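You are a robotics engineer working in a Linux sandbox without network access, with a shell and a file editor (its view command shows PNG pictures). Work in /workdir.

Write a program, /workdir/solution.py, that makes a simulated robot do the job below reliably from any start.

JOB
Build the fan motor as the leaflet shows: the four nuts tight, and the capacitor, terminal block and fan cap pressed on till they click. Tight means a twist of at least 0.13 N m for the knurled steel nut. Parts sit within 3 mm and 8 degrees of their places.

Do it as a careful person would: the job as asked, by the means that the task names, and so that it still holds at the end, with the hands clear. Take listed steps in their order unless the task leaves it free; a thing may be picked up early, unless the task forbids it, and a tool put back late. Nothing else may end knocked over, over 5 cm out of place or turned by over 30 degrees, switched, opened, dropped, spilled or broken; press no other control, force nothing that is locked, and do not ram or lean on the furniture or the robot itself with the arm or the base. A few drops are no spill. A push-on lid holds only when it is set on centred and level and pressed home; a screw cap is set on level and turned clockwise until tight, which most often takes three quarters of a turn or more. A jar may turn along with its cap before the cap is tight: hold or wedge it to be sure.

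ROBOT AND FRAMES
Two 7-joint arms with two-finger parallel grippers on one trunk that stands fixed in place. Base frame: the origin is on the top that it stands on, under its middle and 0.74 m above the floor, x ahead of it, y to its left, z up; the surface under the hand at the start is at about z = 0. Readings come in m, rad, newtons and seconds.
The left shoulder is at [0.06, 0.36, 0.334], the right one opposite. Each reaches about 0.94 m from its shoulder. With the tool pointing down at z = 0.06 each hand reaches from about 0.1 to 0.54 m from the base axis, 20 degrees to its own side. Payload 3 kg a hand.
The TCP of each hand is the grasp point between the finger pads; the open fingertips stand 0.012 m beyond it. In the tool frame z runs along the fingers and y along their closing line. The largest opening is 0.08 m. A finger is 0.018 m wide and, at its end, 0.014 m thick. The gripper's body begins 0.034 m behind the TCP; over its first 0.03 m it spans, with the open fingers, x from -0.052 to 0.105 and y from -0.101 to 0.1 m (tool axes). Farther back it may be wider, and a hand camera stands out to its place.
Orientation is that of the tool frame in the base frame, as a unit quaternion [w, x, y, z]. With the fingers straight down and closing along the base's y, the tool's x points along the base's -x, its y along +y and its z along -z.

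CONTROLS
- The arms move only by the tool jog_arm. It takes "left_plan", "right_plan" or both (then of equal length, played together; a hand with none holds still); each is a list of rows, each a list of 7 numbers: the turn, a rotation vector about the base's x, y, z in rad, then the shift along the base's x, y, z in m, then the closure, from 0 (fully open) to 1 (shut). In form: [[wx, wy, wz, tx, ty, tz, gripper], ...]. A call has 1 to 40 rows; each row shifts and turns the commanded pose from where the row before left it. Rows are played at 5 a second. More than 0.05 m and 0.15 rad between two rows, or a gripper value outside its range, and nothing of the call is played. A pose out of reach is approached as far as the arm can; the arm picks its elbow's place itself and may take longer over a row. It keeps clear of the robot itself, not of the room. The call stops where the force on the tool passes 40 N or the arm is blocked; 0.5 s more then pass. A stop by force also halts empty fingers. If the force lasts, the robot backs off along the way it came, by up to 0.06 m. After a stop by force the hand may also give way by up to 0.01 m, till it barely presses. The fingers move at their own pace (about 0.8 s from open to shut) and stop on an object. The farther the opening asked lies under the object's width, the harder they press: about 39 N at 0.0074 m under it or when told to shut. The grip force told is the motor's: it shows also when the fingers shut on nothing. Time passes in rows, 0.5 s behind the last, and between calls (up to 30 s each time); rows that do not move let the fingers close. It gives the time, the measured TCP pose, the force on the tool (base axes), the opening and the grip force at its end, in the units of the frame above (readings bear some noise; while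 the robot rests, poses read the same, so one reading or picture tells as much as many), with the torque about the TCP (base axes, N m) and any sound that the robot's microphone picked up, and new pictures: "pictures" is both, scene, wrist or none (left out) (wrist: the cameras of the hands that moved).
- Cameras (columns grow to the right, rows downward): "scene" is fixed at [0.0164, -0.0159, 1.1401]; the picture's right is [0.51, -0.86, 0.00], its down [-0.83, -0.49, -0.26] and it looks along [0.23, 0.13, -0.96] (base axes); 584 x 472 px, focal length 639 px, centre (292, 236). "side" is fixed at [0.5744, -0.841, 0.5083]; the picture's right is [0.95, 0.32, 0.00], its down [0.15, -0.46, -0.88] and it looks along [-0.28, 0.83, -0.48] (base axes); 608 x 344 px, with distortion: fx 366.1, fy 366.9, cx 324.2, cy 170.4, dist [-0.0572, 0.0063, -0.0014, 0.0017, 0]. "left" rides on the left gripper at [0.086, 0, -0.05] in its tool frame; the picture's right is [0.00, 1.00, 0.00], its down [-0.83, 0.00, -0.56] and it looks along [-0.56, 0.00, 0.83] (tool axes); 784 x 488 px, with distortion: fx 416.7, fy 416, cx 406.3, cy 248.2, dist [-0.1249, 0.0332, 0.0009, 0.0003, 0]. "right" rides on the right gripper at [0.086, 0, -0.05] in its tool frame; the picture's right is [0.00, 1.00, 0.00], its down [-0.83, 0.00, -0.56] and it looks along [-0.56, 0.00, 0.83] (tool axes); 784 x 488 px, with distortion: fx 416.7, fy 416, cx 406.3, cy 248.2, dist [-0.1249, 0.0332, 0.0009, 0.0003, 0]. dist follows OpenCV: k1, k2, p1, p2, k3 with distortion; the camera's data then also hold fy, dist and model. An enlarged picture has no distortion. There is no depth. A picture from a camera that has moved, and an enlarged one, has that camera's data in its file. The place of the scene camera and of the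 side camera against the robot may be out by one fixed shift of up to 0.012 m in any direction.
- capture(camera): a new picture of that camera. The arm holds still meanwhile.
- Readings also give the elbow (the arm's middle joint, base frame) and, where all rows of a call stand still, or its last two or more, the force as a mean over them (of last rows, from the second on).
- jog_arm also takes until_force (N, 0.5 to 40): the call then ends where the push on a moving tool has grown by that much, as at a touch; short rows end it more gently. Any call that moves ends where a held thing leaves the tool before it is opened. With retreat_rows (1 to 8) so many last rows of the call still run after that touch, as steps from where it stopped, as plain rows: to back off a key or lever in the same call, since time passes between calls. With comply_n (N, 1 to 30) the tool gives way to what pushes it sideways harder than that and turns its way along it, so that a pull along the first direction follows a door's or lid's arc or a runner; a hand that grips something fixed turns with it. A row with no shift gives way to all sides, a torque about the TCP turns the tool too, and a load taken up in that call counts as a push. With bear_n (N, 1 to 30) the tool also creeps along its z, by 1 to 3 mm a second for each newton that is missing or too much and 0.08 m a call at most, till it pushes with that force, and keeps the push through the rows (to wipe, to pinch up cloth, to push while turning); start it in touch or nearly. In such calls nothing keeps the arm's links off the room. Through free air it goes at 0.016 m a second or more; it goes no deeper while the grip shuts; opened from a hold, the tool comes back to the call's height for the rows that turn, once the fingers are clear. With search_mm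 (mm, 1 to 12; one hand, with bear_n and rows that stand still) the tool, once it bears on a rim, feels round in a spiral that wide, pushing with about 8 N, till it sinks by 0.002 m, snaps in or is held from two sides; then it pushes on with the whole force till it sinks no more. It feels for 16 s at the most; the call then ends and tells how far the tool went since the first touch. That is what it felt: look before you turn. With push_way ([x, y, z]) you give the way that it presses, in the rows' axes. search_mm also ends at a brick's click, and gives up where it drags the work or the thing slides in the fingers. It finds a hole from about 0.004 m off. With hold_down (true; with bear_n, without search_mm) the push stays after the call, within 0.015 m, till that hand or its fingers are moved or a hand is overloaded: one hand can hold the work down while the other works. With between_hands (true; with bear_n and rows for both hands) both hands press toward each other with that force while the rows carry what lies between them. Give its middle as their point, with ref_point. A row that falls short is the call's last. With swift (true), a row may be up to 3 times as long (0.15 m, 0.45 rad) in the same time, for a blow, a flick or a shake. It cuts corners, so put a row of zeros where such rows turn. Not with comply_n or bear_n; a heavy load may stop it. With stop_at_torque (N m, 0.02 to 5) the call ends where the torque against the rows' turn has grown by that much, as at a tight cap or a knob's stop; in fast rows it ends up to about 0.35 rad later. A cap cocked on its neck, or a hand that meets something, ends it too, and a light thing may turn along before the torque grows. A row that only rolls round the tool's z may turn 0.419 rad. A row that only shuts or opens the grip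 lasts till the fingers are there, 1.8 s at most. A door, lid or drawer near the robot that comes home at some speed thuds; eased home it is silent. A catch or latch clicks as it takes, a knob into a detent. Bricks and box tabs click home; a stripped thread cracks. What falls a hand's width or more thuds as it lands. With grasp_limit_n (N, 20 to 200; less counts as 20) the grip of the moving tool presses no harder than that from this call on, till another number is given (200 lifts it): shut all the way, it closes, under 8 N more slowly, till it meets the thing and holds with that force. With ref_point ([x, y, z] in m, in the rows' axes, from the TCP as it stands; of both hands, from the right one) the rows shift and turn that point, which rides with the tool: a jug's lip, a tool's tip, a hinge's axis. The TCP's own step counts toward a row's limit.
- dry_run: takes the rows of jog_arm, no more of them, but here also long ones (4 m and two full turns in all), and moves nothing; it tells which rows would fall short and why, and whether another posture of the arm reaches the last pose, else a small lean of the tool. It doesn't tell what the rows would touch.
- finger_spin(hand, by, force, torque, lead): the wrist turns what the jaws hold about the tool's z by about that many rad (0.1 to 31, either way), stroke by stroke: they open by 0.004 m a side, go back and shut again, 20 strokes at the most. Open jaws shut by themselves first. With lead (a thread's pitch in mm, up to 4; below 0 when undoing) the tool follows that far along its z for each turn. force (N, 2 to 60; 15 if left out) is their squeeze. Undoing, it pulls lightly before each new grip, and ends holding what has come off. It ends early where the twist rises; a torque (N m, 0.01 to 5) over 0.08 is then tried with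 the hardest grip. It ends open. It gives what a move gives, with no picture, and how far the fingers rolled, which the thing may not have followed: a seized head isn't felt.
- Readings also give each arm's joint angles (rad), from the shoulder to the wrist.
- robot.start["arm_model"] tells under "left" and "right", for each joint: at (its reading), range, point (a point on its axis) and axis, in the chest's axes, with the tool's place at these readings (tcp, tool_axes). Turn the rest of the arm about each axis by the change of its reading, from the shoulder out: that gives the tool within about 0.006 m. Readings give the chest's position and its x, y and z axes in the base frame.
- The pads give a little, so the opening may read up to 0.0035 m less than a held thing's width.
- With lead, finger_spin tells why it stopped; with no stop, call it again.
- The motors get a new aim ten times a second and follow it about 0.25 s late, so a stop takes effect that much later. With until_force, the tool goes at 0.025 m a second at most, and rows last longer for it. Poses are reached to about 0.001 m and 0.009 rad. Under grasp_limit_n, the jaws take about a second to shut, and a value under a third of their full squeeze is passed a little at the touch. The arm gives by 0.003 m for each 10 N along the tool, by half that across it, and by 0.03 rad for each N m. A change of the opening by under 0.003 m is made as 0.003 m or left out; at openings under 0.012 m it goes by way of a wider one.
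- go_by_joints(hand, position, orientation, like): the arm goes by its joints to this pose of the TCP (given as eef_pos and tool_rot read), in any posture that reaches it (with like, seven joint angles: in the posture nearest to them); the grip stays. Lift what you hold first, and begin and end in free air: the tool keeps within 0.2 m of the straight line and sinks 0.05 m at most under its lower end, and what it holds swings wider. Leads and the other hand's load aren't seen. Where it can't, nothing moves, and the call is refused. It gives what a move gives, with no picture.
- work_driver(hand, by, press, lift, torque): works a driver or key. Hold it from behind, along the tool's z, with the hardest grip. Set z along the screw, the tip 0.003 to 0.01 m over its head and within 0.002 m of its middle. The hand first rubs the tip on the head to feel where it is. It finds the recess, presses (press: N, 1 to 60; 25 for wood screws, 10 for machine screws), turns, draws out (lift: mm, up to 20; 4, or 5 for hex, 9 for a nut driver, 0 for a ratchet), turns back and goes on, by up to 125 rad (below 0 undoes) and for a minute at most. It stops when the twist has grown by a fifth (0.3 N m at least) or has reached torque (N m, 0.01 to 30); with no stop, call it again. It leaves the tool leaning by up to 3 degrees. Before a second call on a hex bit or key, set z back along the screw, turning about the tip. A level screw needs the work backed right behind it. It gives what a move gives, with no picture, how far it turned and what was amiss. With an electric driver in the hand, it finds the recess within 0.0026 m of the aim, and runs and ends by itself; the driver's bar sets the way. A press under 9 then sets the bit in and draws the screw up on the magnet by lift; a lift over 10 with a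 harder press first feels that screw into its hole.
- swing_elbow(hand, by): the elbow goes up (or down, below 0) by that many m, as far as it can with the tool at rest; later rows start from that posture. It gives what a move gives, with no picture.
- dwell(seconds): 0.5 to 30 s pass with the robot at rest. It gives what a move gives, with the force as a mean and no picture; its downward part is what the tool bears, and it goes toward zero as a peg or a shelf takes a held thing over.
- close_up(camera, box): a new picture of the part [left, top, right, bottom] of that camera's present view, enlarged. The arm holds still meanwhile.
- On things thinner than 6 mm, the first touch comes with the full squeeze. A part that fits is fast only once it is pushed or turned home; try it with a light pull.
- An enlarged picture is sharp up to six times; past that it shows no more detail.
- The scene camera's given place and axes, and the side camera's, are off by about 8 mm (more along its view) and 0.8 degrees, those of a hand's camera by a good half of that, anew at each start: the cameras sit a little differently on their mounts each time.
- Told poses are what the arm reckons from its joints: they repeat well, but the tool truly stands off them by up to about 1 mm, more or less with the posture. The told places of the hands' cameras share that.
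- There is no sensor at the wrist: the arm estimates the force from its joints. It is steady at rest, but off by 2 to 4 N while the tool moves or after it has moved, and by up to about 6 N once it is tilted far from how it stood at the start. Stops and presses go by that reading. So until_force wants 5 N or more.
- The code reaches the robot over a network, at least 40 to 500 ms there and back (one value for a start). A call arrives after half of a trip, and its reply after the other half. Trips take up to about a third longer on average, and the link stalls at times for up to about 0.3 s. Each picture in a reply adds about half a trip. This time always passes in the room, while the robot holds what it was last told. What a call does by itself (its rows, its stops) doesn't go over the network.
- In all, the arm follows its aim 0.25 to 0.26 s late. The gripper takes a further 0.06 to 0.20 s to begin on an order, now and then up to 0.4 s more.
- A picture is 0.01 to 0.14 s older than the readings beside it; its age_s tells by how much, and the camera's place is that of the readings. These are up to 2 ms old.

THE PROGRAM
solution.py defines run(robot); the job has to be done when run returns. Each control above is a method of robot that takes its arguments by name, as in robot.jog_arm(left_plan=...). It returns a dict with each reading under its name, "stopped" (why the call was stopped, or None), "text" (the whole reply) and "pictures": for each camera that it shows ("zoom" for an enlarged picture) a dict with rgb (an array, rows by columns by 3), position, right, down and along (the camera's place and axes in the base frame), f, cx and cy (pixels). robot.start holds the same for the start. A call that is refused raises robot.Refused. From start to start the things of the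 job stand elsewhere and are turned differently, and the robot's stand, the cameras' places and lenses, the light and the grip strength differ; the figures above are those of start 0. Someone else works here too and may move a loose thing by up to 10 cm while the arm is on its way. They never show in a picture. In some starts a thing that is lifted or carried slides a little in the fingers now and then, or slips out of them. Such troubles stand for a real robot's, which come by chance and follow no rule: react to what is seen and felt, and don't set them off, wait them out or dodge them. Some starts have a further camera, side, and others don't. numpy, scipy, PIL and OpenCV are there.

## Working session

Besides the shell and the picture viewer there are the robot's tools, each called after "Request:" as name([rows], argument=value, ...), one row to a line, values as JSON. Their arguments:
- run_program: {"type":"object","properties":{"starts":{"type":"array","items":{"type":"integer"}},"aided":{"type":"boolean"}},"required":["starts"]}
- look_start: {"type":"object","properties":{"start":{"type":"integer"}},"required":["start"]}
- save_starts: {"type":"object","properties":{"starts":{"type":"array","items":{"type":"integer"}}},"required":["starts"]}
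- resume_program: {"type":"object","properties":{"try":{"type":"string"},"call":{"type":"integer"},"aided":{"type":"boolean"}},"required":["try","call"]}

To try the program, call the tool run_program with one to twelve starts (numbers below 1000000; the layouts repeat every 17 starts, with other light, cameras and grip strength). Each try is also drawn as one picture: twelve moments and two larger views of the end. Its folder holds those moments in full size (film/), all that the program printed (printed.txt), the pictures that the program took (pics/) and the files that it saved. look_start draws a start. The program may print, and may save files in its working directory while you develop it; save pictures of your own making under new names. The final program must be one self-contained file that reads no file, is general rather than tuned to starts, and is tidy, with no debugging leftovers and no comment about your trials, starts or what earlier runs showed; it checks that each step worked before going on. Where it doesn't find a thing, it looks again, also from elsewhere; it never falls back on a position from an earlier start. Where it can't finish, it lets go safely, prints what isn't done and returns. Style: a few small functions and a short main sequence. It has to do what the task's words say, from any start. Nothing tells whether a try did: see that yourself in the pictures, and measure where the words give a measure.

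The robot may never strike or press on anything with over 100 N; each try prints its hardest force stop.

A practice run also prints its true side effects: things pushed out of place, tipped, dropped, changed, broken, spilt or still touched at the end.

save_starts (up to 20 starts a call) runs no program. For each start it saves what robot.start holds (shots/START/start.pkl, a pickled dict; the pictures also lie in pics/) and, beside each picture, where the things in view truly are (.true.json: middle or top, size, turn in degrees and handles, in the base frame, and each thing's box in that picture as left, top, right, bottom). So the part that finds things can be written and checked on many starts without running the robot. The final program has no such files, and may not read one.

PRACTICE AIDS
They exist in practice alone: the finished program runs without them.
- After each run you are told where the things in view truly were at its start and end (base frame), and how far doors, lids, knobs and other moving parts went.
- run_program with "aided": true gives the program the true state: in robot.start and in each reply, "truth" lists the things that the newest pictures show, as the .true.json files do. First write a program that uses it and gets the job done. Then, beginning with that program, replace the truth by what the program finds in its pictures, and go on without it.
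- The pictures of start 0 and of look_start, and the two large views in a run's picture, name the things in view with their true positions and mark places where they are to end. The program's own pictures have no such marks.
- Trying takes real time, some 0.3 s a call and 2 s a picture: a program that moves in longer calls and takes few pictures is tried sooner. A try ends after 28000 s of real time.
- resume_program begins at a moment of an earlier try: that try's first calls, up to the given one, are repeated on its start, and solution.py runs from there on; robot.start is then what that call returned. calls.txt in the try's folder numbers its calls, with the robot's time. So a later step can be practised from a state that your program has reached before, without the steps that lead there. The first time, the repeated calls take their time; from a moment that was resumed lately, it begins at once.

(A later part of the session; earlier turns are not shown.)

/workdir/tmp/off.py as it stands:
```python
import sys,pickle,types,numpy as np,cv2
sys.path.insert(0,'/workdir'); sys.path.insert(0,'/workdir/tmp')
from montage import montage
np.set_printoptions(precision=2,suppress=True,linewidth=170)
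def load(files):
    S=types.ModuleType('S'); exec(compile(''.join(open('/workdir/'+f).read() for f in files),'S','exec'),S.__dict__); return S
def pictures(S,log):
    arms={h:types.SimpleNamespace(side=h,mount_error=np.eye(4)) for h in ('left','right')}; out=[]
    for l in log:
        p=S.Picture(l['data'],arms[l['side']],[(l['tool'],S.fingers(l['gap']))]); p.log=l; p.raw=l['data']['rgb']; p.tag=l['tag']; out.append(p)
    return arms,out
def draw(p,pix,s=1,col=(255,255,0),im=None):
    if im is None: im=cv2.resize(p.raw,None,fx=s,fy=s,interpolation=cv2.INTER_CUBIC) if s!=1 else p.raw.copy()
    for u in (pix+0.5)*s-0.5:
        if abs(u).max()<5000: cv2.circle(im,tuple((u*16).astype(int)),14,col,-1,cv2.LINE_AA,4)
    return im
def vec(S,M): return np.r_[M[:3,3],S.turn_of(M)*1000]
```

```bash
cd /workdir; cat tmp/a.txt tmp/b.txt; ps aux | grep s9.py | head; ls src tmp; wc -l src/*.py
```

```text
5 238s missing [] flat 128 far [] 
     base[213s] 0.70 | 0.37; fan[1s] 0.85; shield[1s] 0.80; stator[2s] 0.68 | 0.29; block[1s] 0.75; cap[1s] 0.85 | 0.61; bearing[1s] 0.94 0.94 | 0.54; rotor[2s] 0.65 | 0.54; stand[1s] 0.83 | 0.34; capacitor[2s] 0.73 | 0.21; nut[1s] 0.83 0.78 0.76 0.75; sleeve[1s] 0.85 0.82 0.78 0.74
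12 39s missing [] flat 238 far [('bearing', 7), ('nut', 7), ('sleeve', 6)] 
     base[3s] 0.74; fan[1s] 0.75; shield[1s] 0.72; stator[2s] 0.45 | 0.38; block[1s] 0.66; cap[1s] 0.67 | 0.65; bearing[1s] 0.92 0.91 | 0.64; rotor[3s] 0.43 | 0.37; stand[1s] 0.77 | 0.36; capacitor[14s] 0.67 | 0.61; nut[1s] 0.85 0.84 0.80 0.79; sleeve[1s] 0.85 0.84 0.79 0.77
0 258s missing [] flat 217 far [('rotor', 15), ('stator', 172)] 
     base[218s] 0.71 | 0.32; fan[1s] 0.88; shield[2s] 0.84; stator[1s] 0.40 | 0.26; block[1s] 0.75; cap[1s] 0.86 | 0.72; bearing[1s] 0.94 0.93 | 0.61; rotor[2s] 0.68 | 0.35; stand[1s] 0.77 | 0.41; capacitor[2s] 0.75; nut[1s] 0.82 0.80 0.78 0.78; sleeve[1s] 0.83 0.83 0.82 0.82; stator*[17s] 0.45 | 0.44
1 40s missing [] flat 97 far [('shield', 6), ('sleeve', 7)] 
     base[3s] 0.76; fan[1s] 0.85; shield[1s] 0.82; stator[2s] 0.66 | 0.32; block[1s] 0.62; cap[1s] 0.89 | 0.70; bearing[1s] 0.95 0.95; rotor[3s] 0.67 | 0.35; stand[1s] 0.84 | 0.40; capacitor[14s] 0.72 | 0.71; nut[1s] 0.82 0.76 0.74 0.73; sleeve[2s] 0.84 0.83 0.78 0.64 | 0.38
7 218s missing [] flat 212 far [('rotor', 303), ('capacitor', 466), ('sleeve', 6)] 
     base[169s] 0.69 | 0.28; fan[1s] 0.77; shield[11s] 0.54; stator[2s] 0.67 | 0.42; block[1s] 0.65 | 0.23; cap[1s] 0.68 | 0.57; bearing[1s] 0.92 0.91 | 0.63; rotor[2s] 0.60 | 0.60; stand[1s] 0.80 | 0.68; capacitor[16s] 0.62 | 0.59; nut[2s] 0.85 0.82 0.78 0.71 | 0.57; sleeve[2s] 0.85 0.85 0.82 0.82 | 0.47
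Traceback (most recent call last):
  File "/workdir/tmp/s9.py", line 30, in <module>
    for st in map(int,sys.argv[1:]): run(st)
                                     ~~~^^^^
  File "/workdir/tmp/s9.py", line 24, in run
    try: S.survey(cell)
         ~~~~~~~~^^^^^^
  File "S", line 999, in survey
  File "S", line 852, in calibrate
S.Trouble: the left camera could not be calibrated
agent     4262  0.0  0.0   4320  2684 ?        S    14:07   0:00 grep s9.py
src:
a_geo.py
b_solid.py
c_arm.py
d_see.py
e_parts.py
f_cell.py
g_find.py
h_work.py

tmp:
FR.pkl
FR2.pkl
M.pkl
M2.pkl
a.png
a.txt
b.png
b.txt
c.png
dev.py
f.py
fake.py
found0.pkl
found1.pkl
found12.pkl
found5.pkl
found7.pkl
g.py
h0.png
h1.png
h2.png
h3.png
h4.png
h5.png
h6.png
h7.png
h8.png
lay.py
log.pkl
m.png
m1.py
m2.py
m3.py
m4.py
m5.py
m6.py
mount9.pkl
mounts10.pkl
off.py
s1.py
s2.py
s3.py
s4.py
s5.py
s6.py
s7.py
s8.py
s9.py
shapes0.py
src_old
t.py
x1.py
x10.py
x2.py
x3.py
x4.py
x5.py
x6.py
x7.py
x8.py
x9.py
  134 src/a_geo.py
  105 src/b_solid.py
  192 src/c_arm.py
  194 src/d_see.py
  106 src/e_parts.py
  124 src/f_cell.py
  151 src/g_find.py
  189 src/h_work.py
 1195 total
```

```bash
cd /workdir; cat src/a_geo.py src/b_solid.py src/c_arm.py
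```

```text
"""Builds the fan motor with two arms and their hand cameras. Lengths are in mm, poses are 4 x 4 matrices."""
import itertools
from dataclasses import dataclass

import cv2
import numpy as np
from scipy.spatial import cKDTree
from scipy.spatial.transform import Rotation

inv = np.linalg.inv
norm = np.linalg.norm
UP = np.array([0.0, 0.0, 1.0])


class Trouble(Exception):
    """A step did not go as planned."""


# ---------------------------------------------------------------- poses

def pose(place=(0, 0, 0), turn=(0, 0, 0)):
    matrix = np.eye(4)
    matrix[:3, :3] = Rotation.from_rotvec(turn).as_matrix()
    matrix[:3, 3] = place
    return matrix


def shift(x=0.0, y=0.0, z=0.0):
    return pose((x, y, z))


def spin(x=0.0, y=0.0, z=0.0):
    return pose(turn=(x, y, z))


def apply(matrix, points):
    return np.asarray(points) @ matrix[:3, :3].T + matrix[:3, 3]


def turn_of(matrix):
    return Rotation.from_matrix(matrix[:3, :3]).as_rotvec()


def wrap(angle):
    return (angle + np.pi) % (2 * np.pi) - np.pi


def yaws(count, first=0.0):
    return [spin(z=first + 2 * np.pi * k / count) for k in range(count)]


def about(point, turn):
    return shift(*point) @ turn @ shift(*-point)


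def level(frame, z):
    return shift(*frame[:2, 3], z) @ spin(z=np.arctan2(frame[1, 0], frame[0, 0]))


DOWN = spin(y=np.pi)

# ---------------------------------------------------------------- arm kinematics

SHOULDER = {"left": np.array([60, 360, 334.0]), "right": np.array([60, -360, 334.0])}
SENSE = {"left": np.array([-1, 1, -1, 1, -1, 1, -1]), "right": np.ones(7)}
LIMITS = np.array([[-2.86, -1.72, -2.86, 0.11, -2.86, -0.57, -3.64], [2.86, 1.72, 2.86, 3.03, 2.86, 3.12, 2.07]])
LINKS = np.array([[0, 0, 0], [0, 0, 0], [0, 0, 316], [82.5, 0, 0], [-82.5, 0, 384], [0, 0, 0], [-88, 0, 207]])


def turns(axis, angles):
    return Rotation.from_rotvec(np.outer(angles, np.eye(3)[axis])).as_matrix()


def link_frames(side, joints):
    """Origin and axes of each link for many postures; the last link is the tool."""
    angles = np.atleast_2d(joints) * SENSE[side]
    place, axes, frames = SHOULDER[side], np.eye(3), []
    for i, link in enumerate(LINKS):
        place = place + axes @ link + np.zeros((len(angles), 3))
        axes = axes @ turns(1 if i % 2 else 2, angles[:, i])
        frames.append((place, axes))
    return frames


def limit_margin(joints):
    return np.minimum(joints - LIMITS[0], LIMITS[1] - joints).min(axis=-1)


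def postures(side, tool, step=0.04):
    """All postures that reach a tool pose, sampled along the last joint."""
    q7 = np.tile(np.arange(*LIMITS[:, 6], step), 2) * SENSE[side][6]
    branch = np.repeat([1, -1], len(q7) // 2)
    wrist_axes = tool[:3, :3] @ turns(2, -q7)
    back = np.einsum("nji,nj->ni", wrist_axes, SHOULDER[side] - tool[:3, 3] + wrist_axes @ LINKS[6])
    upper, lower = np.hypot(82.5, 316), np.hypot(82.5, 384)
    with np.errstate(invalid="ignore"):
        q4 = np.arccos(((back ** 2).sum(1) - upper ** 2 - lower ** 2) / (2 * upper * lower))
        q4 += np.arctan2(82.5, 316) + np.arctan2(82.5, 384)
        across = 82.5 - 82.5 * np.cos(q4) + 316 * np.sin(q4)
        along = -384 - 82.5 * np.sin(q4) - 316 * np.cos(q4)
        q6 = np.arctan2(-back[:, 0], back[:, 2]) + branch * np.arccos(along / np.hypot(back[:, 0], back[:, 2]))
    q6 = wrap(q6 - 1.3) + 1.3
    q5 = np.arctan2(-back[:, 1] / across, (np.cos(q6) * back[:, 0] + np.sin(q6) * back[:, 2]) / across)
    tail, wrist_axes = np.c_[q4, q5, q6, q7][np.isfinite(q5)], wrist_axes[np.isfinite(q5)]
    if not len(tail):
        return np.zeros((0, 7))
    r = wrist_axes @ turns(1, -tail[:, 2]) @ turns(2, -tail[:, 1]) @ turns(1, -tail[:, 0])
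    found = [np.c_[np.arctan2(s * r[:, 1, 2], s * r[:, 0, 2]), s * np.arccos(r[:, 2, 2].clip(-1, 1)),
                   np.arctan2(s * r[:, 2, 1], -s * r[:, 2, 0]), tail] for s in (1, -1)]
    joints = np.vstack(found) * SENSE[side]
    return joints[limit_margin(joints) > 0]


def follow(side, joints, tool):
    """The postures that many postures turn into when the tool is jogged to a nearby pose."""
    for _ in range(4):
        frames = link_frames(side, joints)
        tip, axes = frames[-1]
        hinges = [turned[:, :, 1 if i % 2 else 2] * SENSE[side][i] for i, (_, turned) in enumerate(frames)]
        rates = np.stack([np.c_[np.cross(hinge, tip - place) / 300, hinge]
                          for hinge, (place, _) in zip(hinges, frames)], axis=-1)
        twist = Rotation.from_matrix(tool[:3, :3] @ axes.transpose(0, 2, 1)).as_rotvec()
        error = np.c_[(tool[:3, 3] - tip) / 300, twist]
        joints = joints + (np.linalg.pinv(rates, 1e-3) @ error[..., None])[..., 0]
    return joints, norm(error, axis=1) < 0.003


def between(start, goal, pace, turn_pace=0.12):
    """Evenly spaced poses after start up to goal."""
    step, turn = goal[:3, 3] - start[:3, 3], turn_of(goal @ inv(start))
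    count = int(max(1, np.ceil(norm(step) / pace), np.ceil(norm(turn) / turn_pace)))
    origin = shift(*-start[:3, 3]) @ start
    return [pose(start[:3, 3] + step * k / count, turn * k / count) @ origin for k in range(1, count + 1)]


# ---------------------------------------------------------------- solids

def spaced(low, high, step):
    return np.linspace(low, high, int(np.ceil((high - low) / step)) + 1)


def slab(start, way, low, high):
    """The stretch of start + t * way that lies between low and high."""
    with np.errstate(divide="ignore", invalid="ignore"):
        first, second = (low - start) / way, (high - start) / way
    return np.fmin(first, second), np.fmax(first, second)


class Box:
    def __init__(self, x, y, z):
        self.low, self.high = np.array([x, y, z], float).T
        self.corners = np.array(list(itertools.product(x, y, z)), float)

    def cloud(self, step):
        grid = np.stack(np.meshgrid(*[spaced(*ends, step) for ends in zip(self.low, self.high)]), -1).reshape(-1, 3)
        return grid[((grid == self.low) | (grid == self.high)).any(axis=1)]

    def gap(self, points):
        beyond = np.maximum(self.low - points, points - self.high)
        return norm(np.maximum(beyond, 0), axis=-1) + np.minimum(beyond.max(axis=-1), 0)

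    def hides(self, points, eye):
        enter, leave = slab(points, eye - points, self.low + 0.3, self.high - 0.3)
        return np.maximum(enter.max(axis=1), 0) < np.minimum(leave.min(axis=1), 1)


class Tube:
    def __init__(self, z, outer, inner=0.0, at=(0, 0)):
        self.z, self.outer, self.inner, self.at = z, outer, inner, np.array(at, float)

    def cloud(self, step):
        rims = [(self.outer, z) for z in spaced(*self.z, step)]
        rims += [(r, z) for r in spaced(self.inner, self.outer, step)[:-1] for z in self.z]
        return np.array([(*self.at + r * np.array([np.cos(a), np.sin(a)]), z) for r, z in rims
                         for a in spaced(0, 2 * np.pi, min(1.0, step / max(r, 1)))[1:]])

    def hides(self, points, eye):
        start, way = points[:, :2] - self.at, (eye - points)[:, :2]
        enter, leave = slab(points[:, 2], eye[2] - points[:, 2], self.z[0] + 0.3, self.z[1] - 0.3)
        square = (way ** 2).sum(axis=1) + 1e-9
        nearest = -(start * way).sum(axis=1) / square
        half = np.sqrt(np.maximum(nearest ** 2 - ((start ** 2).sum(axis=1) - (self.outer - 0.3) ** 2) / square, 0))
        enter, leave = np.maximum(enter, nearest - half).clip(0, 1), np.minimum(leave, nearest + half).clip(0, 1)
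        widest = np.maximum(*[norm(start + t[:, None] * way, axis=1) for t in (enter, leave)])
        return (enter < leave) & (widest > (self.inner + 0.3 if self.inner else -1))


def cloud_of(solids, step):
    return np.vstack([solid.cloud(step) for solid in solids])


def fingers(opening):
    """The fingers in the tool frame."""
    spans = [((-9, 9), 14.2, (-3, 12)), ((-10, 10), 20, (-11, -3)), ((-10.5, 10.5), 26, (-34, -11))]
    return [Box(x, sorted([s * opening / 2, s * (opening / 2 + thick)]), z) for x, thick, z in spans for s in (1, -1)]


HAND = [Box((-22, 22), (-102, 102), (-50, -34)), Box((-26, 26), (-104, 104), (-72, -50)),
        Box((-32, 32), (-104, 104), (-127, -72)), Box((-52, -20), (-17, 17), (-82, -44)),
        Box((67, 92), (-13, 13), (-84, -47)), Box((92, 106), (-13, 13), (-84, -53)), Box((20, 70), (-6, 6), (-100, -65))]

# Balls that cover the arm: link, place in that link (of the right arm; the left one is its mirror image), radius.
BALLS = np.array(
    [(0, 0, 0, z, 62) for z in (-170, -110)] + [(0, 0, y, 0, 60) for y in (-75, 0, 75)]
    + [(1, 0, 0, z, 62) for z in (110, 180, 250)] + [(3, 0, y, 0, 58) for y in (-58, 0, 58)]
    + [(3, -82, 0, z, 58) for z in (70, 160)]
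    + [(4, 0, 50, -180, 44), (4, 0, 85, -120, 34), (4, 0, 92, -65, 36), (4, 0, 80, 0, 52), (4, 0, 5, 0, 54)]
    + [(5, -88, 0, z, 50) for z in (-32, 15, 65)]
    + [(6, 0, y, -66, 40) for y in (-72, -36, 0, 36, 72)] + [(6, 80, 0, -56, 32)]
    + [(6, 0, y, -8, 22) for y in (-42, 0, 42)], float)
TRUNK_BALLS, WRIST_BALLS, HAND_BALLS = slice(0, 5), slice(14, None), slice(21, None)


def ball_places(side, joints):
    frames = link_frames(side, joints)
    mirror = [1, SENSE[side][0], 1]
    return np.stack([frames[int(link)][0] + frames[int(link)][1] @ np.multiply(place, mirror)
                     for link, *place, _ in BALLS], axis=1)


def ball_gaps(places, radii, other_places, other_radii):
    return (norm(places[:, :, None] - other_places[:, None], axis=-1) - radii[:, None] - other_radii).min(axis=(1, 2))


def room_cloud(leaflet=None):
    """The robot's stand and the room, which is laid out round the leaflet; the tightest case while that is unknown."""
    frames = [shift(470, y) for y in (-120, 0, 120)] if leaflet is None else [level(leaflet, 0)]
    x, left, right = frames[0][0, 3], frames[0][1, 3] + 610, frames[-1][1, 3] - 660
    stand = [Tube((0, 60), 58), Box((-82, 85), (-32, 32), (88, 117))]
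    stand += [Tube((z, z + 100), 28, at=(-0.16 * (z - 60), 0)) for z in range(60, 800, 100)]
    stand += [Tube((0, 140), 92, at=(x0, y0)) for x0 in (52, -5) for y0 in (360, -360)]
    walls = [Box((x + 180, x + 180), (right - 300, left), (0, 800)), Box((-400, x + 180), (left, left), (0, 800)),
             Box((-400, x - 200), (right, right), (0, 800)), Box((x - 60, x + 180), (right, left), (585, 620)),
             Box((x + 10, x + 180), (right, left), (555, 555)),
             Box((-400, x - 90), (max(left - 90, 445), left), (435, 480))]
    board = np.array([(0.58 * z - 8, y, z) for z in spaced(0, 280, 7) for y in spaced(-218, 218, 7)])
    cloth = Box((0, 180), (-520, -240), (0, 140)).cloud(8)
    return np.vstack([cloud_of(stand, 8), cloud_of(walls, 25)] + [apply(f, np.vstack([board, cloth])) for f in frames])


# ---------------------------------------------------------------- moving the arms

FULL_OPENING = 80
MOUNT = shift(86, 0, -50) @ spin(y=np.radians(-34)) @ spin(z=np.pi / 2)


class Arm:
    """One arm with its gripper and its camera."""

    def __init__(self, cell, side, reply):
        self.cell, self.side = cell, side
        self.opening, self.load, self.heard = FULL_OPENING, None, ""
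        self.take_readings(reply)
        self.lens, self.parked = reply["pictures"][side], self.joints
        mount = inv(self.tool) @ camera_pose(self.lens)
        self.told_mount = MOUNT if abs(mount - MOUNT).max() < 2 else mount
        self.mount_error, self.calibrated = np.eye(4), False

    def take_readings(self, reply):
        place, turn, self.joints, gap = (np.array(reply[f"{self.side}_{name}"], float)
                                         for name in ("eef_pos", "tool_rot", "joint angles", "finger_gap"))
        self.tool, self.gap = pose(1000 * place, Rotation.from_quat(np.roll(turn, -1)).as_rotvec()), 1000 * gap

    def command(self, control, **arguments):
        reply = getattr(self.cell.robot, control)(**arguments)
        self.take_readings(reply)
        self.heard += str(reply.get("heard", ""))
        return reply

    @property
    def other(self):
        return next(arm for arm in self.cell.arms if arm is not self)

    def jog(self, steps, **options):
        """Plays (turn, shift) steps and tells why the call was stopped, if it was."""
        rows = [[*map(float, turn), *map(float, np.divide(step, 1000)), 1 - self.opening / FULL_OPENING]
                for turn, step in steps]
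        return self.command("jog_arm", **{f"{self.side}_plan": rows}, **options)["stopped"]

    def stay(self, rows=1, **options):
        return self.jog([((0, 0, 0), (0, 0, 0))] * rows, **options)

    def slide(self, goal, pace, **options):
        """Moves straight towards a pose, pace mm a row."""
        tools = [self.tool] + between(self.tool, goal, pace)
        steps = [(turn_of(b @ inv(a)), b[:3, 3] - a[:3, 3]) for a, b in zip(tools, tools[1:])]
        for first in range(0, len(steps), 40):
            stopped = self.jog(steps[first:first + 40], **options)
            if stopped:
                return stopped
        return None

    def distance(self, goal):
        return norm(self.tool[:3, 3] - goal[:3, 3])

    def move(self, goal, pace=30):
        """Moves straight to a pose through free air."""
        for _ in range(2):
            stopped = self.slide(goal, pace)
            if stopped:
                raise Trouble(stopped)
            if self.distance(goal) < 4:
                return
        raise Trouble(f"the {self.side} hand fell short")

    def grip(self, opening, **options):
        self.opening = float(np.clip(opening, 0, FULL_OPENING))
        self.stay(**options)

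    def clearance(self, joints, obstacles, whole_hand):
        """How far postures keep from the obstacles, from the other arm and from the arm's own trunk."""
        places, radii = ball_places(self.side, joints), BALLS[:, 4]
        moving = slice(TRUNK_BALLS.stop, None if whole_hand else HAND_BALLS.start)
        gaps = [(obstacles.query(places[:, moving], distance_upper_bound=120)[0] - radii[moving]).min(axis=1),
                (places[:, moving, 2] - radii[moving]).min(axis=1) - 6,
                ball_gaps(places, radii, ball_places(self.other.side, self.other.parked), radii) - 10,
                ball_gaps(places[:, WRIST_BALLS], radii[WRIST_BALLS], places[:, TRUNK_BALLS], radii[TRUNK_BALLS])]
        if whole_hand and self.load:
            tip, axes = link_frames(self.side, joints)[-1]
            load = tip[:, None] + apply(self.load.in_hand, self.load.shape.hull) @ axes.transpose(0, 2, 1)
            gaps += [obstacles.query(load, distance_upper_bound=60)[0].min(axis=1), load[..., 2].min(axis=1)]
        return np.min(gaps, axis=0)

    def way_is_free(self, start, goal, obstacles):
        joints = np.linspace(start, goal, int(abs(goal - start).max() / 0.06) + 3)
        heights = link_frames(self.side, joints)[-1][0][:, 2]
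        if heights.min() < min(heights[0], heights[-1], 180) - 20:
            return False
        gaps = self.clearance(joints, obstacles, True)
        return bool(gaps.min() >= min(25, gaps[0] - 2, gaps[-1] - 2))

    def vias(self, goal, obstacles):
        """Free postures scattered round the way to the goal, half of them drawn towards an upright one."""
        random, upright = np.random.default_rng(0), np.array([-0.2, 0, 2.55, 0, 0.8])
        vias = self.joints + random.uniform(-0.1, 1.1, (1600, 1)) * (goal - self.joints)
        vias[::2, 1:6] += random.uniform(0.4, 1, (800, 1)) * (upright - vias[::2, 1:6])
        vias += random.normal(size=(1600, 7)) * random.uniform(0.05, 0.6, (1600, 1))
        vias = vias[(limit_margin(vias) > 0.1) & (link_frames(self.side, vias)[-1][0][:, 2] > 150)]
        vias = vias[self.clearance(vias, obstacles, True) > 30][:250]
        return sorted(vias, key=lambda via: norm(via - self.joints) + norm(via - goal))

    def route(self, goal, obstacles):
        """Postures that lead to the goal by straight lines of the joints; trees of ways grow from both ends."""
        if self.way_is_free(self.joints, goal, obstacles):
            return [goal]
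        trees = [[self.joints]], [[goal]]
        for via in self.vias(goal, obstacles):
            for tree in trees:
                near = tree[:1] + sorted(tree[1:], key=lambda way: norm(way[-1] - via))[:2]
                tree += itertools.islice((way + [via] for way in near if self.way_is_free(way[-1], via, obstacles)), 1)
            forth, back = trees[0][-1], trees[1][-1]
            if forth[-1] is back[-1]:
                return forth[1:] + back[-2::-1]
        return None

    def travel(self, start, goal):
        """Goes from posture to posture in hops that are short enough to be taken straight."""
        length = norm((goal - start) * [1, 1, 1, 1, 1.8, 1, 0.4])
        if length < 1.3:
            tip, axes = link_frames(self.side, goal)[-1]
            turn = np.roll(Rotation.from_matrix(axes[0]).as_quat(), 1)
            try:
                stopped = self.command("go_by_joints", hand=self.side, position=(tip[0] / 1000).tolist(),
                                       orientation=turn.tolist(), like=goal.tolist())["stopped"]
            except self.cell.robot.Refused as refusal:
                stopped = length < 0.2 and str(refusal)
            if stopped:
                raise Trouble(stopped)
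            if stopped is None:
                return
        self.travel(start, (start + goal) / 2)
        self.travel((start + goal) / 2, goal)

    def strain(self, joints):
        """Low for an upright, relaxed posture."""
        elbow = link_frames(self.side, joints)[3][0]
        return (0.5 * abs(joints[:, 2]) + 0.5 * abs(joints[:, 4]) + (660 - elbow[:, 2]) / 500
                + 4 * np.maximum(0.3 - limit_margin(joints), 0))

    def postures_for(self, path, obstacles):
        """Postures at a path's first pose from which all of it can be jogged, and their strain."""
        first = postures(self.side, path[0], 0.02)
        first = first[limit_margin(first) > 0.09]
        if len(first):
            first = first[np.argsort(self.strain(first))[:48:2]]
            first = first[self.clearance(first, obstacles, True) > 10]
        joints, worst = first, np.zeros(len(first))
        for tool in [path[0]] + [tool for a, b in zip(path, path[1:]) for tool in between(a, b, 40, 0.3)]:
            if not len(joints):
                break
            joints, reached = follow(self.side, joints, tool)
            good = reached & (limit_margin(joints) > 0.03) & (self.clearance(joints, obstacles, False) > 8)
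            first, joints, worst = first[good], joints[good], np.maximum(worst, self.strain(joints))[good]
        return first, worst

    def plans(self, choices, obstacles):
        """From (cost, path) choices, the (cost, path, posture) plans that the arm can carry out, best first."""
        found = []
        for cost, path in sorted(choices, key=lambda choice: choice[0]):
            if len(found) >= 4 and cost + 0.3 > min(plan[0] for plan in found):
                break
            first, strain = self.postures_for(path, obstacles)
            if len(first):
                costs = cost + strain + 0.1 * norm(first - self.joints, axis=1)
                found.append((costs.min(), path, first[costs.argmin()]))
        return sorted(found, key=lambda plan: plan[0])

    def reach(self, choices):
        """Goes to the first pose of the best path that can be had, and returns that path."""
        obstacles = cKDTree(self.cell.obstacles())
        for _, path, joints in self.plans(choices, obstacles)[:8]:
            route = self.route(joints, obstacles)
            if route:
                for start, goal in zip([self.joints, *route], route):
                    self.travel(start, goal)
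                return path
        raise Trouble(f"out of the {self.side} arm's reach")

    def rest(self):
        """Makes room for the other arm."""
        outward = -SENSE[self.side][0]
        choices = [(2 * (0.9 - bearing), [shift(*SHOULDER[self.side][:2]) @ spin(z=outward * bearing)
                                          @ shift(310, 0, 250) @ DOWN]) for bearing in spaced(0, 0.9, 0.15)]
        self.reach(choices)
        self.parked = self.joints


def camera_pose(data):
    axes = np.c_[data["right"], data["down"], data["along"]]
    return pose(np.array(data["position"]) * 1000, Rotation.from_matrix(axes).as_rotvec())
```

```bash
cd /workdir; cat src/d_see.py src/e_parts.py
```

```text
# ---------------------------------------------------------------- seeing

def ring(radius, z, at=(0, 0)):
    """Points along a level circle, each with its direction."""
    a = spaced(0, 2 * np.pi, np.clip(1.5 / radius, 0.13, 0.4))[1:]
    return np.c_[at[0] + radius * np.cos(a), at[1] + radius * np.sin(a), z + 0 * a, -np.sin(a), np.cos(a), 0 * a]


def line(start, end):
    way = np.subtract(end, start)
    share = np.linspace(0.1, 0.9, int(np.clip(norm(way) / 1.5, 3, 14)))[:, None]
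    return np.c_[start + share * way, 0 * share + way / norm(way)]


def polygon(corners):
    return np.vstack([line(a, b) for a, b in zip(corners, np.roll(corners, -1, axis=0))])


def rectangle(x, y, z):
    return polygon([(x[0], y[0], z), (x[1], y[0], z), (x[1], y[1], z), (x[0], y[1], z)])


def carried(matrix, edges):
    return np.c_[apply(matrix, edges[:, :3]), edges[:, 3:] @ matrix[:3, :3].T]


class Shape:
    """A thing's solids, its sharp edges, and the round solids whose outlines show."""

    def __init__(self, solids, edges, barrels=(), sweep=()):
        self.solids, self.edges, self.barrels = solids, np.vstack(edges), barrels
        self.cloud, self.hull = cloud_of([*solids, *sweep], 4), cloud_of([*solids, *sweep], 25)
        self.height = self.cloud[:, 2].max()
        self.middle = np.array([0, 0, self.height / 2])
        self.radius = norm(self.cloud - self.middle, axis=1).max()

    def edges_from(self, eye):
        edges = [self.edges]
        for barrel in self.barrels:
            way = eye[:2] - barrel.at
            for side in (1, -1) * int(norm(way) > 1.5 * barrel.outer):
                a = np.arctan2(way[1], way[0]) + side * np.arccos(barrel.outer / norm(way))
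                edges.append(line(*[(*barrel.at + barrel.outer * np.array([np.cos(a), np.sin(a)]), z) for z in barrel.z]))
        edges = np.vstack(edges)
        return edges[~hidden(self.solids, edges[:, :3], eye)]


def hidden(solids, points, eye):
    return np.any([solid.hides(points, eye) for solid in solids], axis=0)


class Picture:
    """An undistorted picture; screens are the (pose, solids) of what may stand in the way."""

    def __init__(self, data, arm, screens):
        self.rgb = cv2.GaussianBlur(data["rgb"].astype(np.float32), (0, 0), 0.7)
        self.focal, self.centre = data["f"], np.array([data["cx"], data["cy"]])
        self.size = np.array(self.rgb.shape[1::-1])
        self.told, self.arm, self.screens, self.fields = camera_pose(data), arm, screens, {}

    @property
    def camera(self):
        return self.told @ self.arm.mount_error

    def project(self, in_camera):
        return in_camera[:, :2] / in_camera[:, 2:] * self.focal + self.centre

    def pixels(self, points):
        return self.project(apply(inv(self.camera), np.atleast_2d(points)))

    def shows(self, pixels, border=3):
        return ((pixels > border) & (pixels < self.size - 1 - border)).all(axis=-1)

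    def faces(self, point, border=10):
        ahead = apply(inv(self.camera), point)[2] > 60
        return ahead and self.shows(self.pixels(point), border)[0]

    def place(self, pixel, z):
        """The point at height z that a pixel shows."""
        eye, way = self.camera[:3, 3], self.camera[:3, :3] @ [*(pixel - self.centre) / self.focal, 1]
        return eye + way * (z - eye[2]) / way[2]

    def unscreened(self, points, own_solids=None):
        eye = self.camera[:3, 3]
        free = np.ones(len(points), bool)
        for frame, solids in self.screens:
            if solids is not own_solids:
                free &= ~hidden(solids, apply(inv(frame), points), apply(inv(frame), eye))
        return free

    def outline(self, shape, frame):
        """The visible edge points of a shape, their pixels and the edges' normals there."""
        edges = shape.edges_from(apply(inv(frame), self.camera[:3, 3]))
        placed = carried(frame, edges)
        pixels = self.pixels(placed[:, :3])
        along = self.pixels(placed[:, :3] + 0.1 * placed[:, 3:]) - pixels
        normals = along[:, ::-1] * [1, -1] / (norm(along, axis=1, keepdims=True) + 1e-9)
        keep = self.unscreened(placed[:, :3], shape.solids)
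        return edges[keep, :3], pixels[keep], normals[keep]

    def sample(self, pixels):
        pixels = pixels.astype(np.float32)
        return cv2.remap(self.rgb, pixels[..., 0], pixels[..., 1], cv2.INTER_CUBIC, borderMode=cv2.BORDER_REPLICATE)

    def field(self, shrink):
        """The edges of the shrunken picture as vectors of length up to 1 at twice their normals' angle."""
        if shrink not in self.fields:
            small = cv2.GaussianBlur(self.rgb, (0, 0), 0.6 * shrink)[::shrink, ::shrink]
            down, right = np.gradient(small, axis=(0, 1))
            xx, yy, xy = (right ** 2).sum(axis=2), (down ** 2).sum(axis=2), (right * down).sum(axis=2)
            self.fields[shrink] = np.dstack([xx - yy, 2 * xy]) / (xx + yy + 25)[..., None]
        return self.fields[shrink]

    def match(self, shape, frame, reach):
        """How well a shape's outline fits when it is shifted across the view by up to reach, and where it fits best."""
        middle = apply(inv(self.camera) @ frame, shape.middle)
        _, pixels, normals = self.outline(shape, frame)
        if len(pixels) < 12 or middle[2] < 40:
            return 0.0, frame
        scale = self.focal / middle[2]
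        shrink = int(max(1, round(scale * np.clip(shape.radius / 40, 0.3, 1.2))))
        pixels, span = np.round(pixels / shrink).astype(int), int(np.ceil(reach * scale / shrink))
        corner, field = pixels.min(axis=0), self.field(shrink)
        size = pixels.max(axis=0) - corner + 1
        if size.max() > 2 * max(field.shape):
            return 0.0, frame
        pattern = np.zeros((*size[::-1], 2), np.float32)
        np.add.at(pattern, tuple((pixels - corner).T[::-1]), np.c_[normals ** 2 @ [1, -1], 2 * normals.prod(axis=1)])
        window = cv2.warpAffine(field, np.c_[np.eye(2), span - corner], tuple(map(int, size + 2 * span)), flags=0)
        scores = cv2.GaussianBlur(cv2.matchTemplate(window, pattern, cv2.TM_CCORR), (0, 0), 0.5) / len(pixels)
        step = (np.array(np.unravel_index(scores.argmax(), scores.shape)[::-1]) - span) * shrink / scale
        return float(scores.max()), shift(*self.camera[:3, :2] @ step) @ frame

    def nearest_edges(self, pixels, normals, reach):
        """For each pixel the best edge within reach along its normal, and how far to trust that."""
        offsets = spaced(-np.ceil(reach) - 1, np.ceil(reach) + 1, 0.5)
        across = pixels[:, None] + offsets[:, None] * normals[:, None]
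        profile = sum(self.sample(across + k * (normals[:, ::-1] * [1, -1])[:, None]) for k in (-1.5, 0, 1.5)) / 3
        slope = norm(profile[:, 2:] - profile[:, :-2], axis=2)
        peaks = (slope[:, 1:-1] >= slope[:, 2:]) & (slope[:, 1:-1] > slope[:, :-2])
        merit = peaks * np.sqrt(slope[:, 1:-1]) * np.exp(-0.5 * (offsets[2:-2] / (0.6 * reach)) ** 2)
        best = merit.argmax(axis=1)
        before, peak, after = (slope[np.arange(len(best)), best + k] for k in range(3))
        offset = offsets[best + 2] + 0.25 * (before - after) / np.minimum(before - 2 * peak + after, -1e-6)
        trust = (merit.max(axis=1) > 0) * self.shows(pixels) * np.clip((peak - 2) / 8, 0, 1)
        return pixels + normals * np.where(trust > 0, offset, 0)[:, None], trust


def fit(shape, frame, pictures, doubt, reaches=(8, 5, 3, 2, 2), mount_doubt=None):
    """The pose at which a shape's edges lie best on those in the pictures, and the share found in the last picture.

    doubt tells how far the given pose may be out along and about its own axes (mm, rad). With mount_doubt, the
    camera's mount is corrected too.
    """
    arm, middle = pictures[0].arm, shift(*shape.middle)
    scale, mount = np.r_[doubt, mount_doubt or ()], arm.mount_error

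    def moved(x):
        x = x * scale
        return frame @ middle @ pose(x[:3], x[3:6]) @ inv(middle), mount @ pose(x[6:9], x[9:]) if mount_doubt else mount

    def misses(x, matches):
        placed, error = moved(x)
        return np.concatenate([((picture.project(apply(inv(picture.told @ error) @ placed, points)) - found) * normals)
                               .sum(axis=1) for picture, points, normals, found, _ in matches])

    x = np.zeros(len(scale))
    for reach in reaches:
        placed, arm.mount_error = moved(x)
        outlines = [(picture, *picture.outline(shape, placed)) for picture in pictures]
        matches = [(picture, points, normals, *picture.nearest_edges(pixels, normals, reach))
                   for picture, points, pixels, normals in outlines if len(points)]
        if not matches or matches[-1][0] is not pictures[-1]:
            return frame, 0.0
        trust = np.concatenate([match[-1] for match in matches])
        miss = misses(x, matches)
        rates = np.stack([misses(x + step, matches) - miss for step in np.eye(len(x)) * 1e-3], axis=1) / 1e-3
        step = np.zeros(len(x))
        for _ in range(5):
            weight = trust / (1 + ((miss + rates @ step) / (0.3 * reach)) ** 2) / reach ** 2
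            step = -np.linalg.solve(rates.T * weight @ rates + np.eye(len(x)), rates.T @ (weight * miss) + x)
        x = x + step
    placed, arm.mount_error = moved(x)
    picture, _, _, found, trust = matches[-1]
    return placed, float(trust @ (abs(misses(x, matches[-1:])) < 1.5) / max(picture.shows(found).sum(), 30))


def locate(shape, frames, pictures, reach, doubt):
    """Searches the last picture round some likely poses of a shape, and fits the best of them to all pictures."""
    frame = max((pictures[-1].match(shape, frame, reach) for frame in frames), key=lambda found: found[0])[1]
    scale = pictures[-1].focal / norm(apply(frame, shape.middle) - pictures[-1].camera[:3, 3])
    return fit(shape, frame, pictures, doubt, np.maximum(scale * np.array([1.2, 0.8, 0.5, 0.3, 0.2, 0.1]), 2))


# ---------------------------------------------------------------- the parts

def rings(*sizes, at=(0, 0)):
    return np.vstack([ring(radius, z, at) for radius, z in sizes])


def repeated(edges, count):
    return np.vstack([carried(spin(z=2 * np.pi * k / count), edges) for k in range(count)])


def base_shape():
    studs = [Tube((12, 79), 2.5, at=stud) for stud in STUDS]
    solids = [Box((-89.6, 89.6), (-51.7, 51.7), (0, 11)), Tube((12, 32), 32.7, 29.1, AXIS), Tube((12, 28), 29, 26, AXIS),
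              Tube((12, 22), 14.6, 11.8, AXIS), Tube((12, 23.6), 15.9, 13.6, SOCKET),
              Box((48, 76), (-36, -20), (12, 14.8)), Box((53.3, 70.7), (-30.8, -25.2), (15, 22))]
    edges = [rectangle((-89.6, 89.6), (-51.7, 51.7), 10.9), rectangle((-58, -12), (-48.9, -39.9), 12.2),
             rectangle((48, 76), (-36, -20), 14.8), rectangle((53.3, 70.7), (-30.8, -25.2), 22),
             rings((15.9, 23.6), (13.6, 23.6), at=SOCKET),
             rings((14.55, 21.9), (11.85, 21.9), (5.05, 16.8), (32.7, 31.9), (29.1, 31.9), at=AXIS)]
    return Shape(solids + studs + [Tube((79, 82), 1.5, at=stud) for stud in STUDS], edges, studs)


def shield_shape():
    ends = [(48.08, 0), (0, 48.08), (-48.08, 0), (0, -48.08)]
    solids = [Tube((0, 11), 15, 5.4), Tube((11, 17), 14.9, 11.6), Box((-42, 42), (-5, 5), (0, 5)),
              Box((-5, 5), (-42, 42), (0, 5))] + [Tube((0, 5), 7.3, 3.3, end) for end in ends]
    arm = [line((14, 7.5, 5), (42, 4.9, 5)), line((14, -7.5, 5), (42, -4.9, 5)), rings((7.3, 4.9), (3.4, 4.9), at=ends[0])]
    return Shape(solids, [repeated(np.vstack(arm), 4), rings((14.8, 17), (11.8, 17), (5.4, 9.7))])


def fan_shape():
    corners = [(10.6, -4.8, 3.3), (38.2, -16.6, 3.3), (44.3, -11.9, 3.3), (45.8, 0, 6.8), (44.3, 11.9, 10.3),
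               (38.2, 16.6, 10.3), (10.6, 4.8, 10.3)]
    blade = np.vstack([line(a, b) for a, b in zip(corners, corners[1:])])
    hub = Tube((0, 16), 11, 3.1)
    return Shape([hub], [repeated(blade, 5), rings((10.9, 15.9), (3.1, 16), (10.9, 0.1), (3.1, 0))], [hub],
                 sweep=[Tube((3, 11), 45, 11)])


def block_shape():
    x, y = (-13.2, 13.2), (-7.4, 7.4)
    edges = [rectangle(x, y, z) for z in (0, 9, 19.8)] + [line((a, b, 0), (a, b, 20)) for a in x for b in y]
    edges += [ring(2.4, 20, (a, 0)) for a in (-8, 0, 8)] + [rectangle((-9.2, 9.2), (-3.3, 3.3), 0)]
    return Shape([Box(x, y, (0, 19.9))], edges)


def leaflet_shape():
    rows = [line((x, y, 0), (x, y + 100, 0)) for x in (0, 94) for y in (-200, -100, 0, 100)]
    columns = [line((x, y, 0), (x + 87, y, 0)) for x in (7, 94) for y in (-210, -40, 121, 210)]
    return Shape([Box((0, 300), (-210, 210), (-4, 0))], rows + columns + 2 * [rectangle((12, 79), (-180, -61), 0)])


def turned_shape(barrels, sizes, others=()):
    return Shape([*barrels, *others], [rings(*sizes)], barrels)


AXIS, SOCKET, HEADER = (-35, 0), (62, 24), (62, -28)
STUDS = [(AXIS[0] + x, y) for x, y in ((-34, -34), (34, 34), (-34, 34), (34, -34))]
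LEAFLET = leaflet_shape()
STAND = turned_shape([], [(18.3, 24), (15.7, 24), (4.3, 9)], [Tube((0, 25), 18.3, 15.7), Tube((0, 6), 25)])
BEARING = turned_shape([Tube((0, 7), 11, 4.3)], [(r, z) for r in (4.7, 6.2, 9.4, 10.55) for z in (0, 7)])
STATOR = turned_shape([Tube((10, 36.4), 28.9, 15.9)],
                      [(28.8, 36.15), (15.9, 36.3), (28.8, 10.3), (15.1, 10.9), (25.4, 40.2), (17.1, 40.8)],
                      [Tube((0, 10), 24, 18.5), Tube((36.5, 46), 24, 18.5)])
ROTOR = turned_shape([Tube((14.2, 38.7), 14.7), Tube((42, 78.9), 3.9), Tube((78.9, 102), 3), Tube((0, 11), 3.9)],
                     [(13.45, 41.85), (14.7, 38.6), (14.65, 14.1), (3.87, 78.7), (2.1, 103), (13.4, 11)],
                     [Tube((11, 41.75), 13.4), Tube((102, 103), 2)])
SLEEVE = turned_shape([Tube((0.6, 55.4), 6, 2.8)], [(6, 55.4), (2.7, 55.1), (6, 0.5), (2.7, 0.9)],
                      [Tube((0, 56), 5, 3.8)])
NUT = turned_shape([Tube((4.3, 12.6), 9, 3)], [(8.5, 12.9), (2.85, 12.5), (9, 4.3), (6.3, 0), (2.85, 0.3)],
                   [Tube((0, 13), 6, 3.2)])
CAP = turned_shape([Tube((0, 12), 8)], [(8, 11.9), (6, 13.9), (8.1, 0.4), (3.1, 0)], [Tube((12, 14), 6)])
CAPACITOR = turned_shape([Tube((1, 45), 12.5)], [(12.55, 25.6), (12.55, 35.6), (12.5, 0.6), (11.9, 45.7), (10.6, 48.7)],
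                         [Tube((0, 49), 11)])
UPRIGHT, LYING, INVERTED = np.eye(4), spin(y=np.pi / 2), spin(y=np.pi)


@dataclass(eq=False)
class Kind:
    shape: Shape
    tips: tuple              # the ways it can rest, the usual one first
    grip: float = 0          # height of the tool point when it is held upright
    width: float = 0         # between the fingers
    count: int = 1
    symmetry: int = 0        # how often it looks the same in a turn; 0 if it is round
    facings: tuple = tuple(yaws(24))
    tint: tuple = (0, 0)     # the shares of it that look red and green


ANY_WAY = (UPRIGHT, LYING, INVERTED)
KINDS = {
    "base": Kind(base_shape(), (UPRIGHT,), symmetry=1),
    "fan": Kind(fan_shape(), (UPRIGHT, INVERTED), 23, 22, symmetry=5),
    "shield": Kind(shield_shape(), (UPRIGHT, INVERTED), 19, 30, symmetry=4, facings=yaws(4, np.pi / 4)),
    "stator": Kind(STATOR, (UPRIGHT, LYING), 38, 58, tint=(0.25, 0)),
    "block": Kind(block_shape(), (LYING @ spin(z=np.pi / 2), *ANY_WAY), 22, 15, symmetry=2, facings=yaws(2), tint=(0, 0.9)),
    "cap": Kind(CAP, ANY_WAY, 18, 16, tint=(0.9, 0)),
    "bearing": Kind(BEARING, (UPRIGHT, LYING), 15.5, 22, count=2, tint=(0.35, 0)),
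    "rotor": Kind(ROTOR, (UPRIGHT, LYING), 75, 8),
    "stand": Kind(STAND, (UPRIGHT,)),
    "capacitor": Kind(CAPACITOR, (LYING, UPRIGHT, INVERTED), 46, 25),
    "nut": Kind(NUT, ANY_WAY, 17.5, 18, count=4),
    "sleeve": Kind(SLEEVE, (UPRIGHT, LYING), 56, 12, count=4),
}
```

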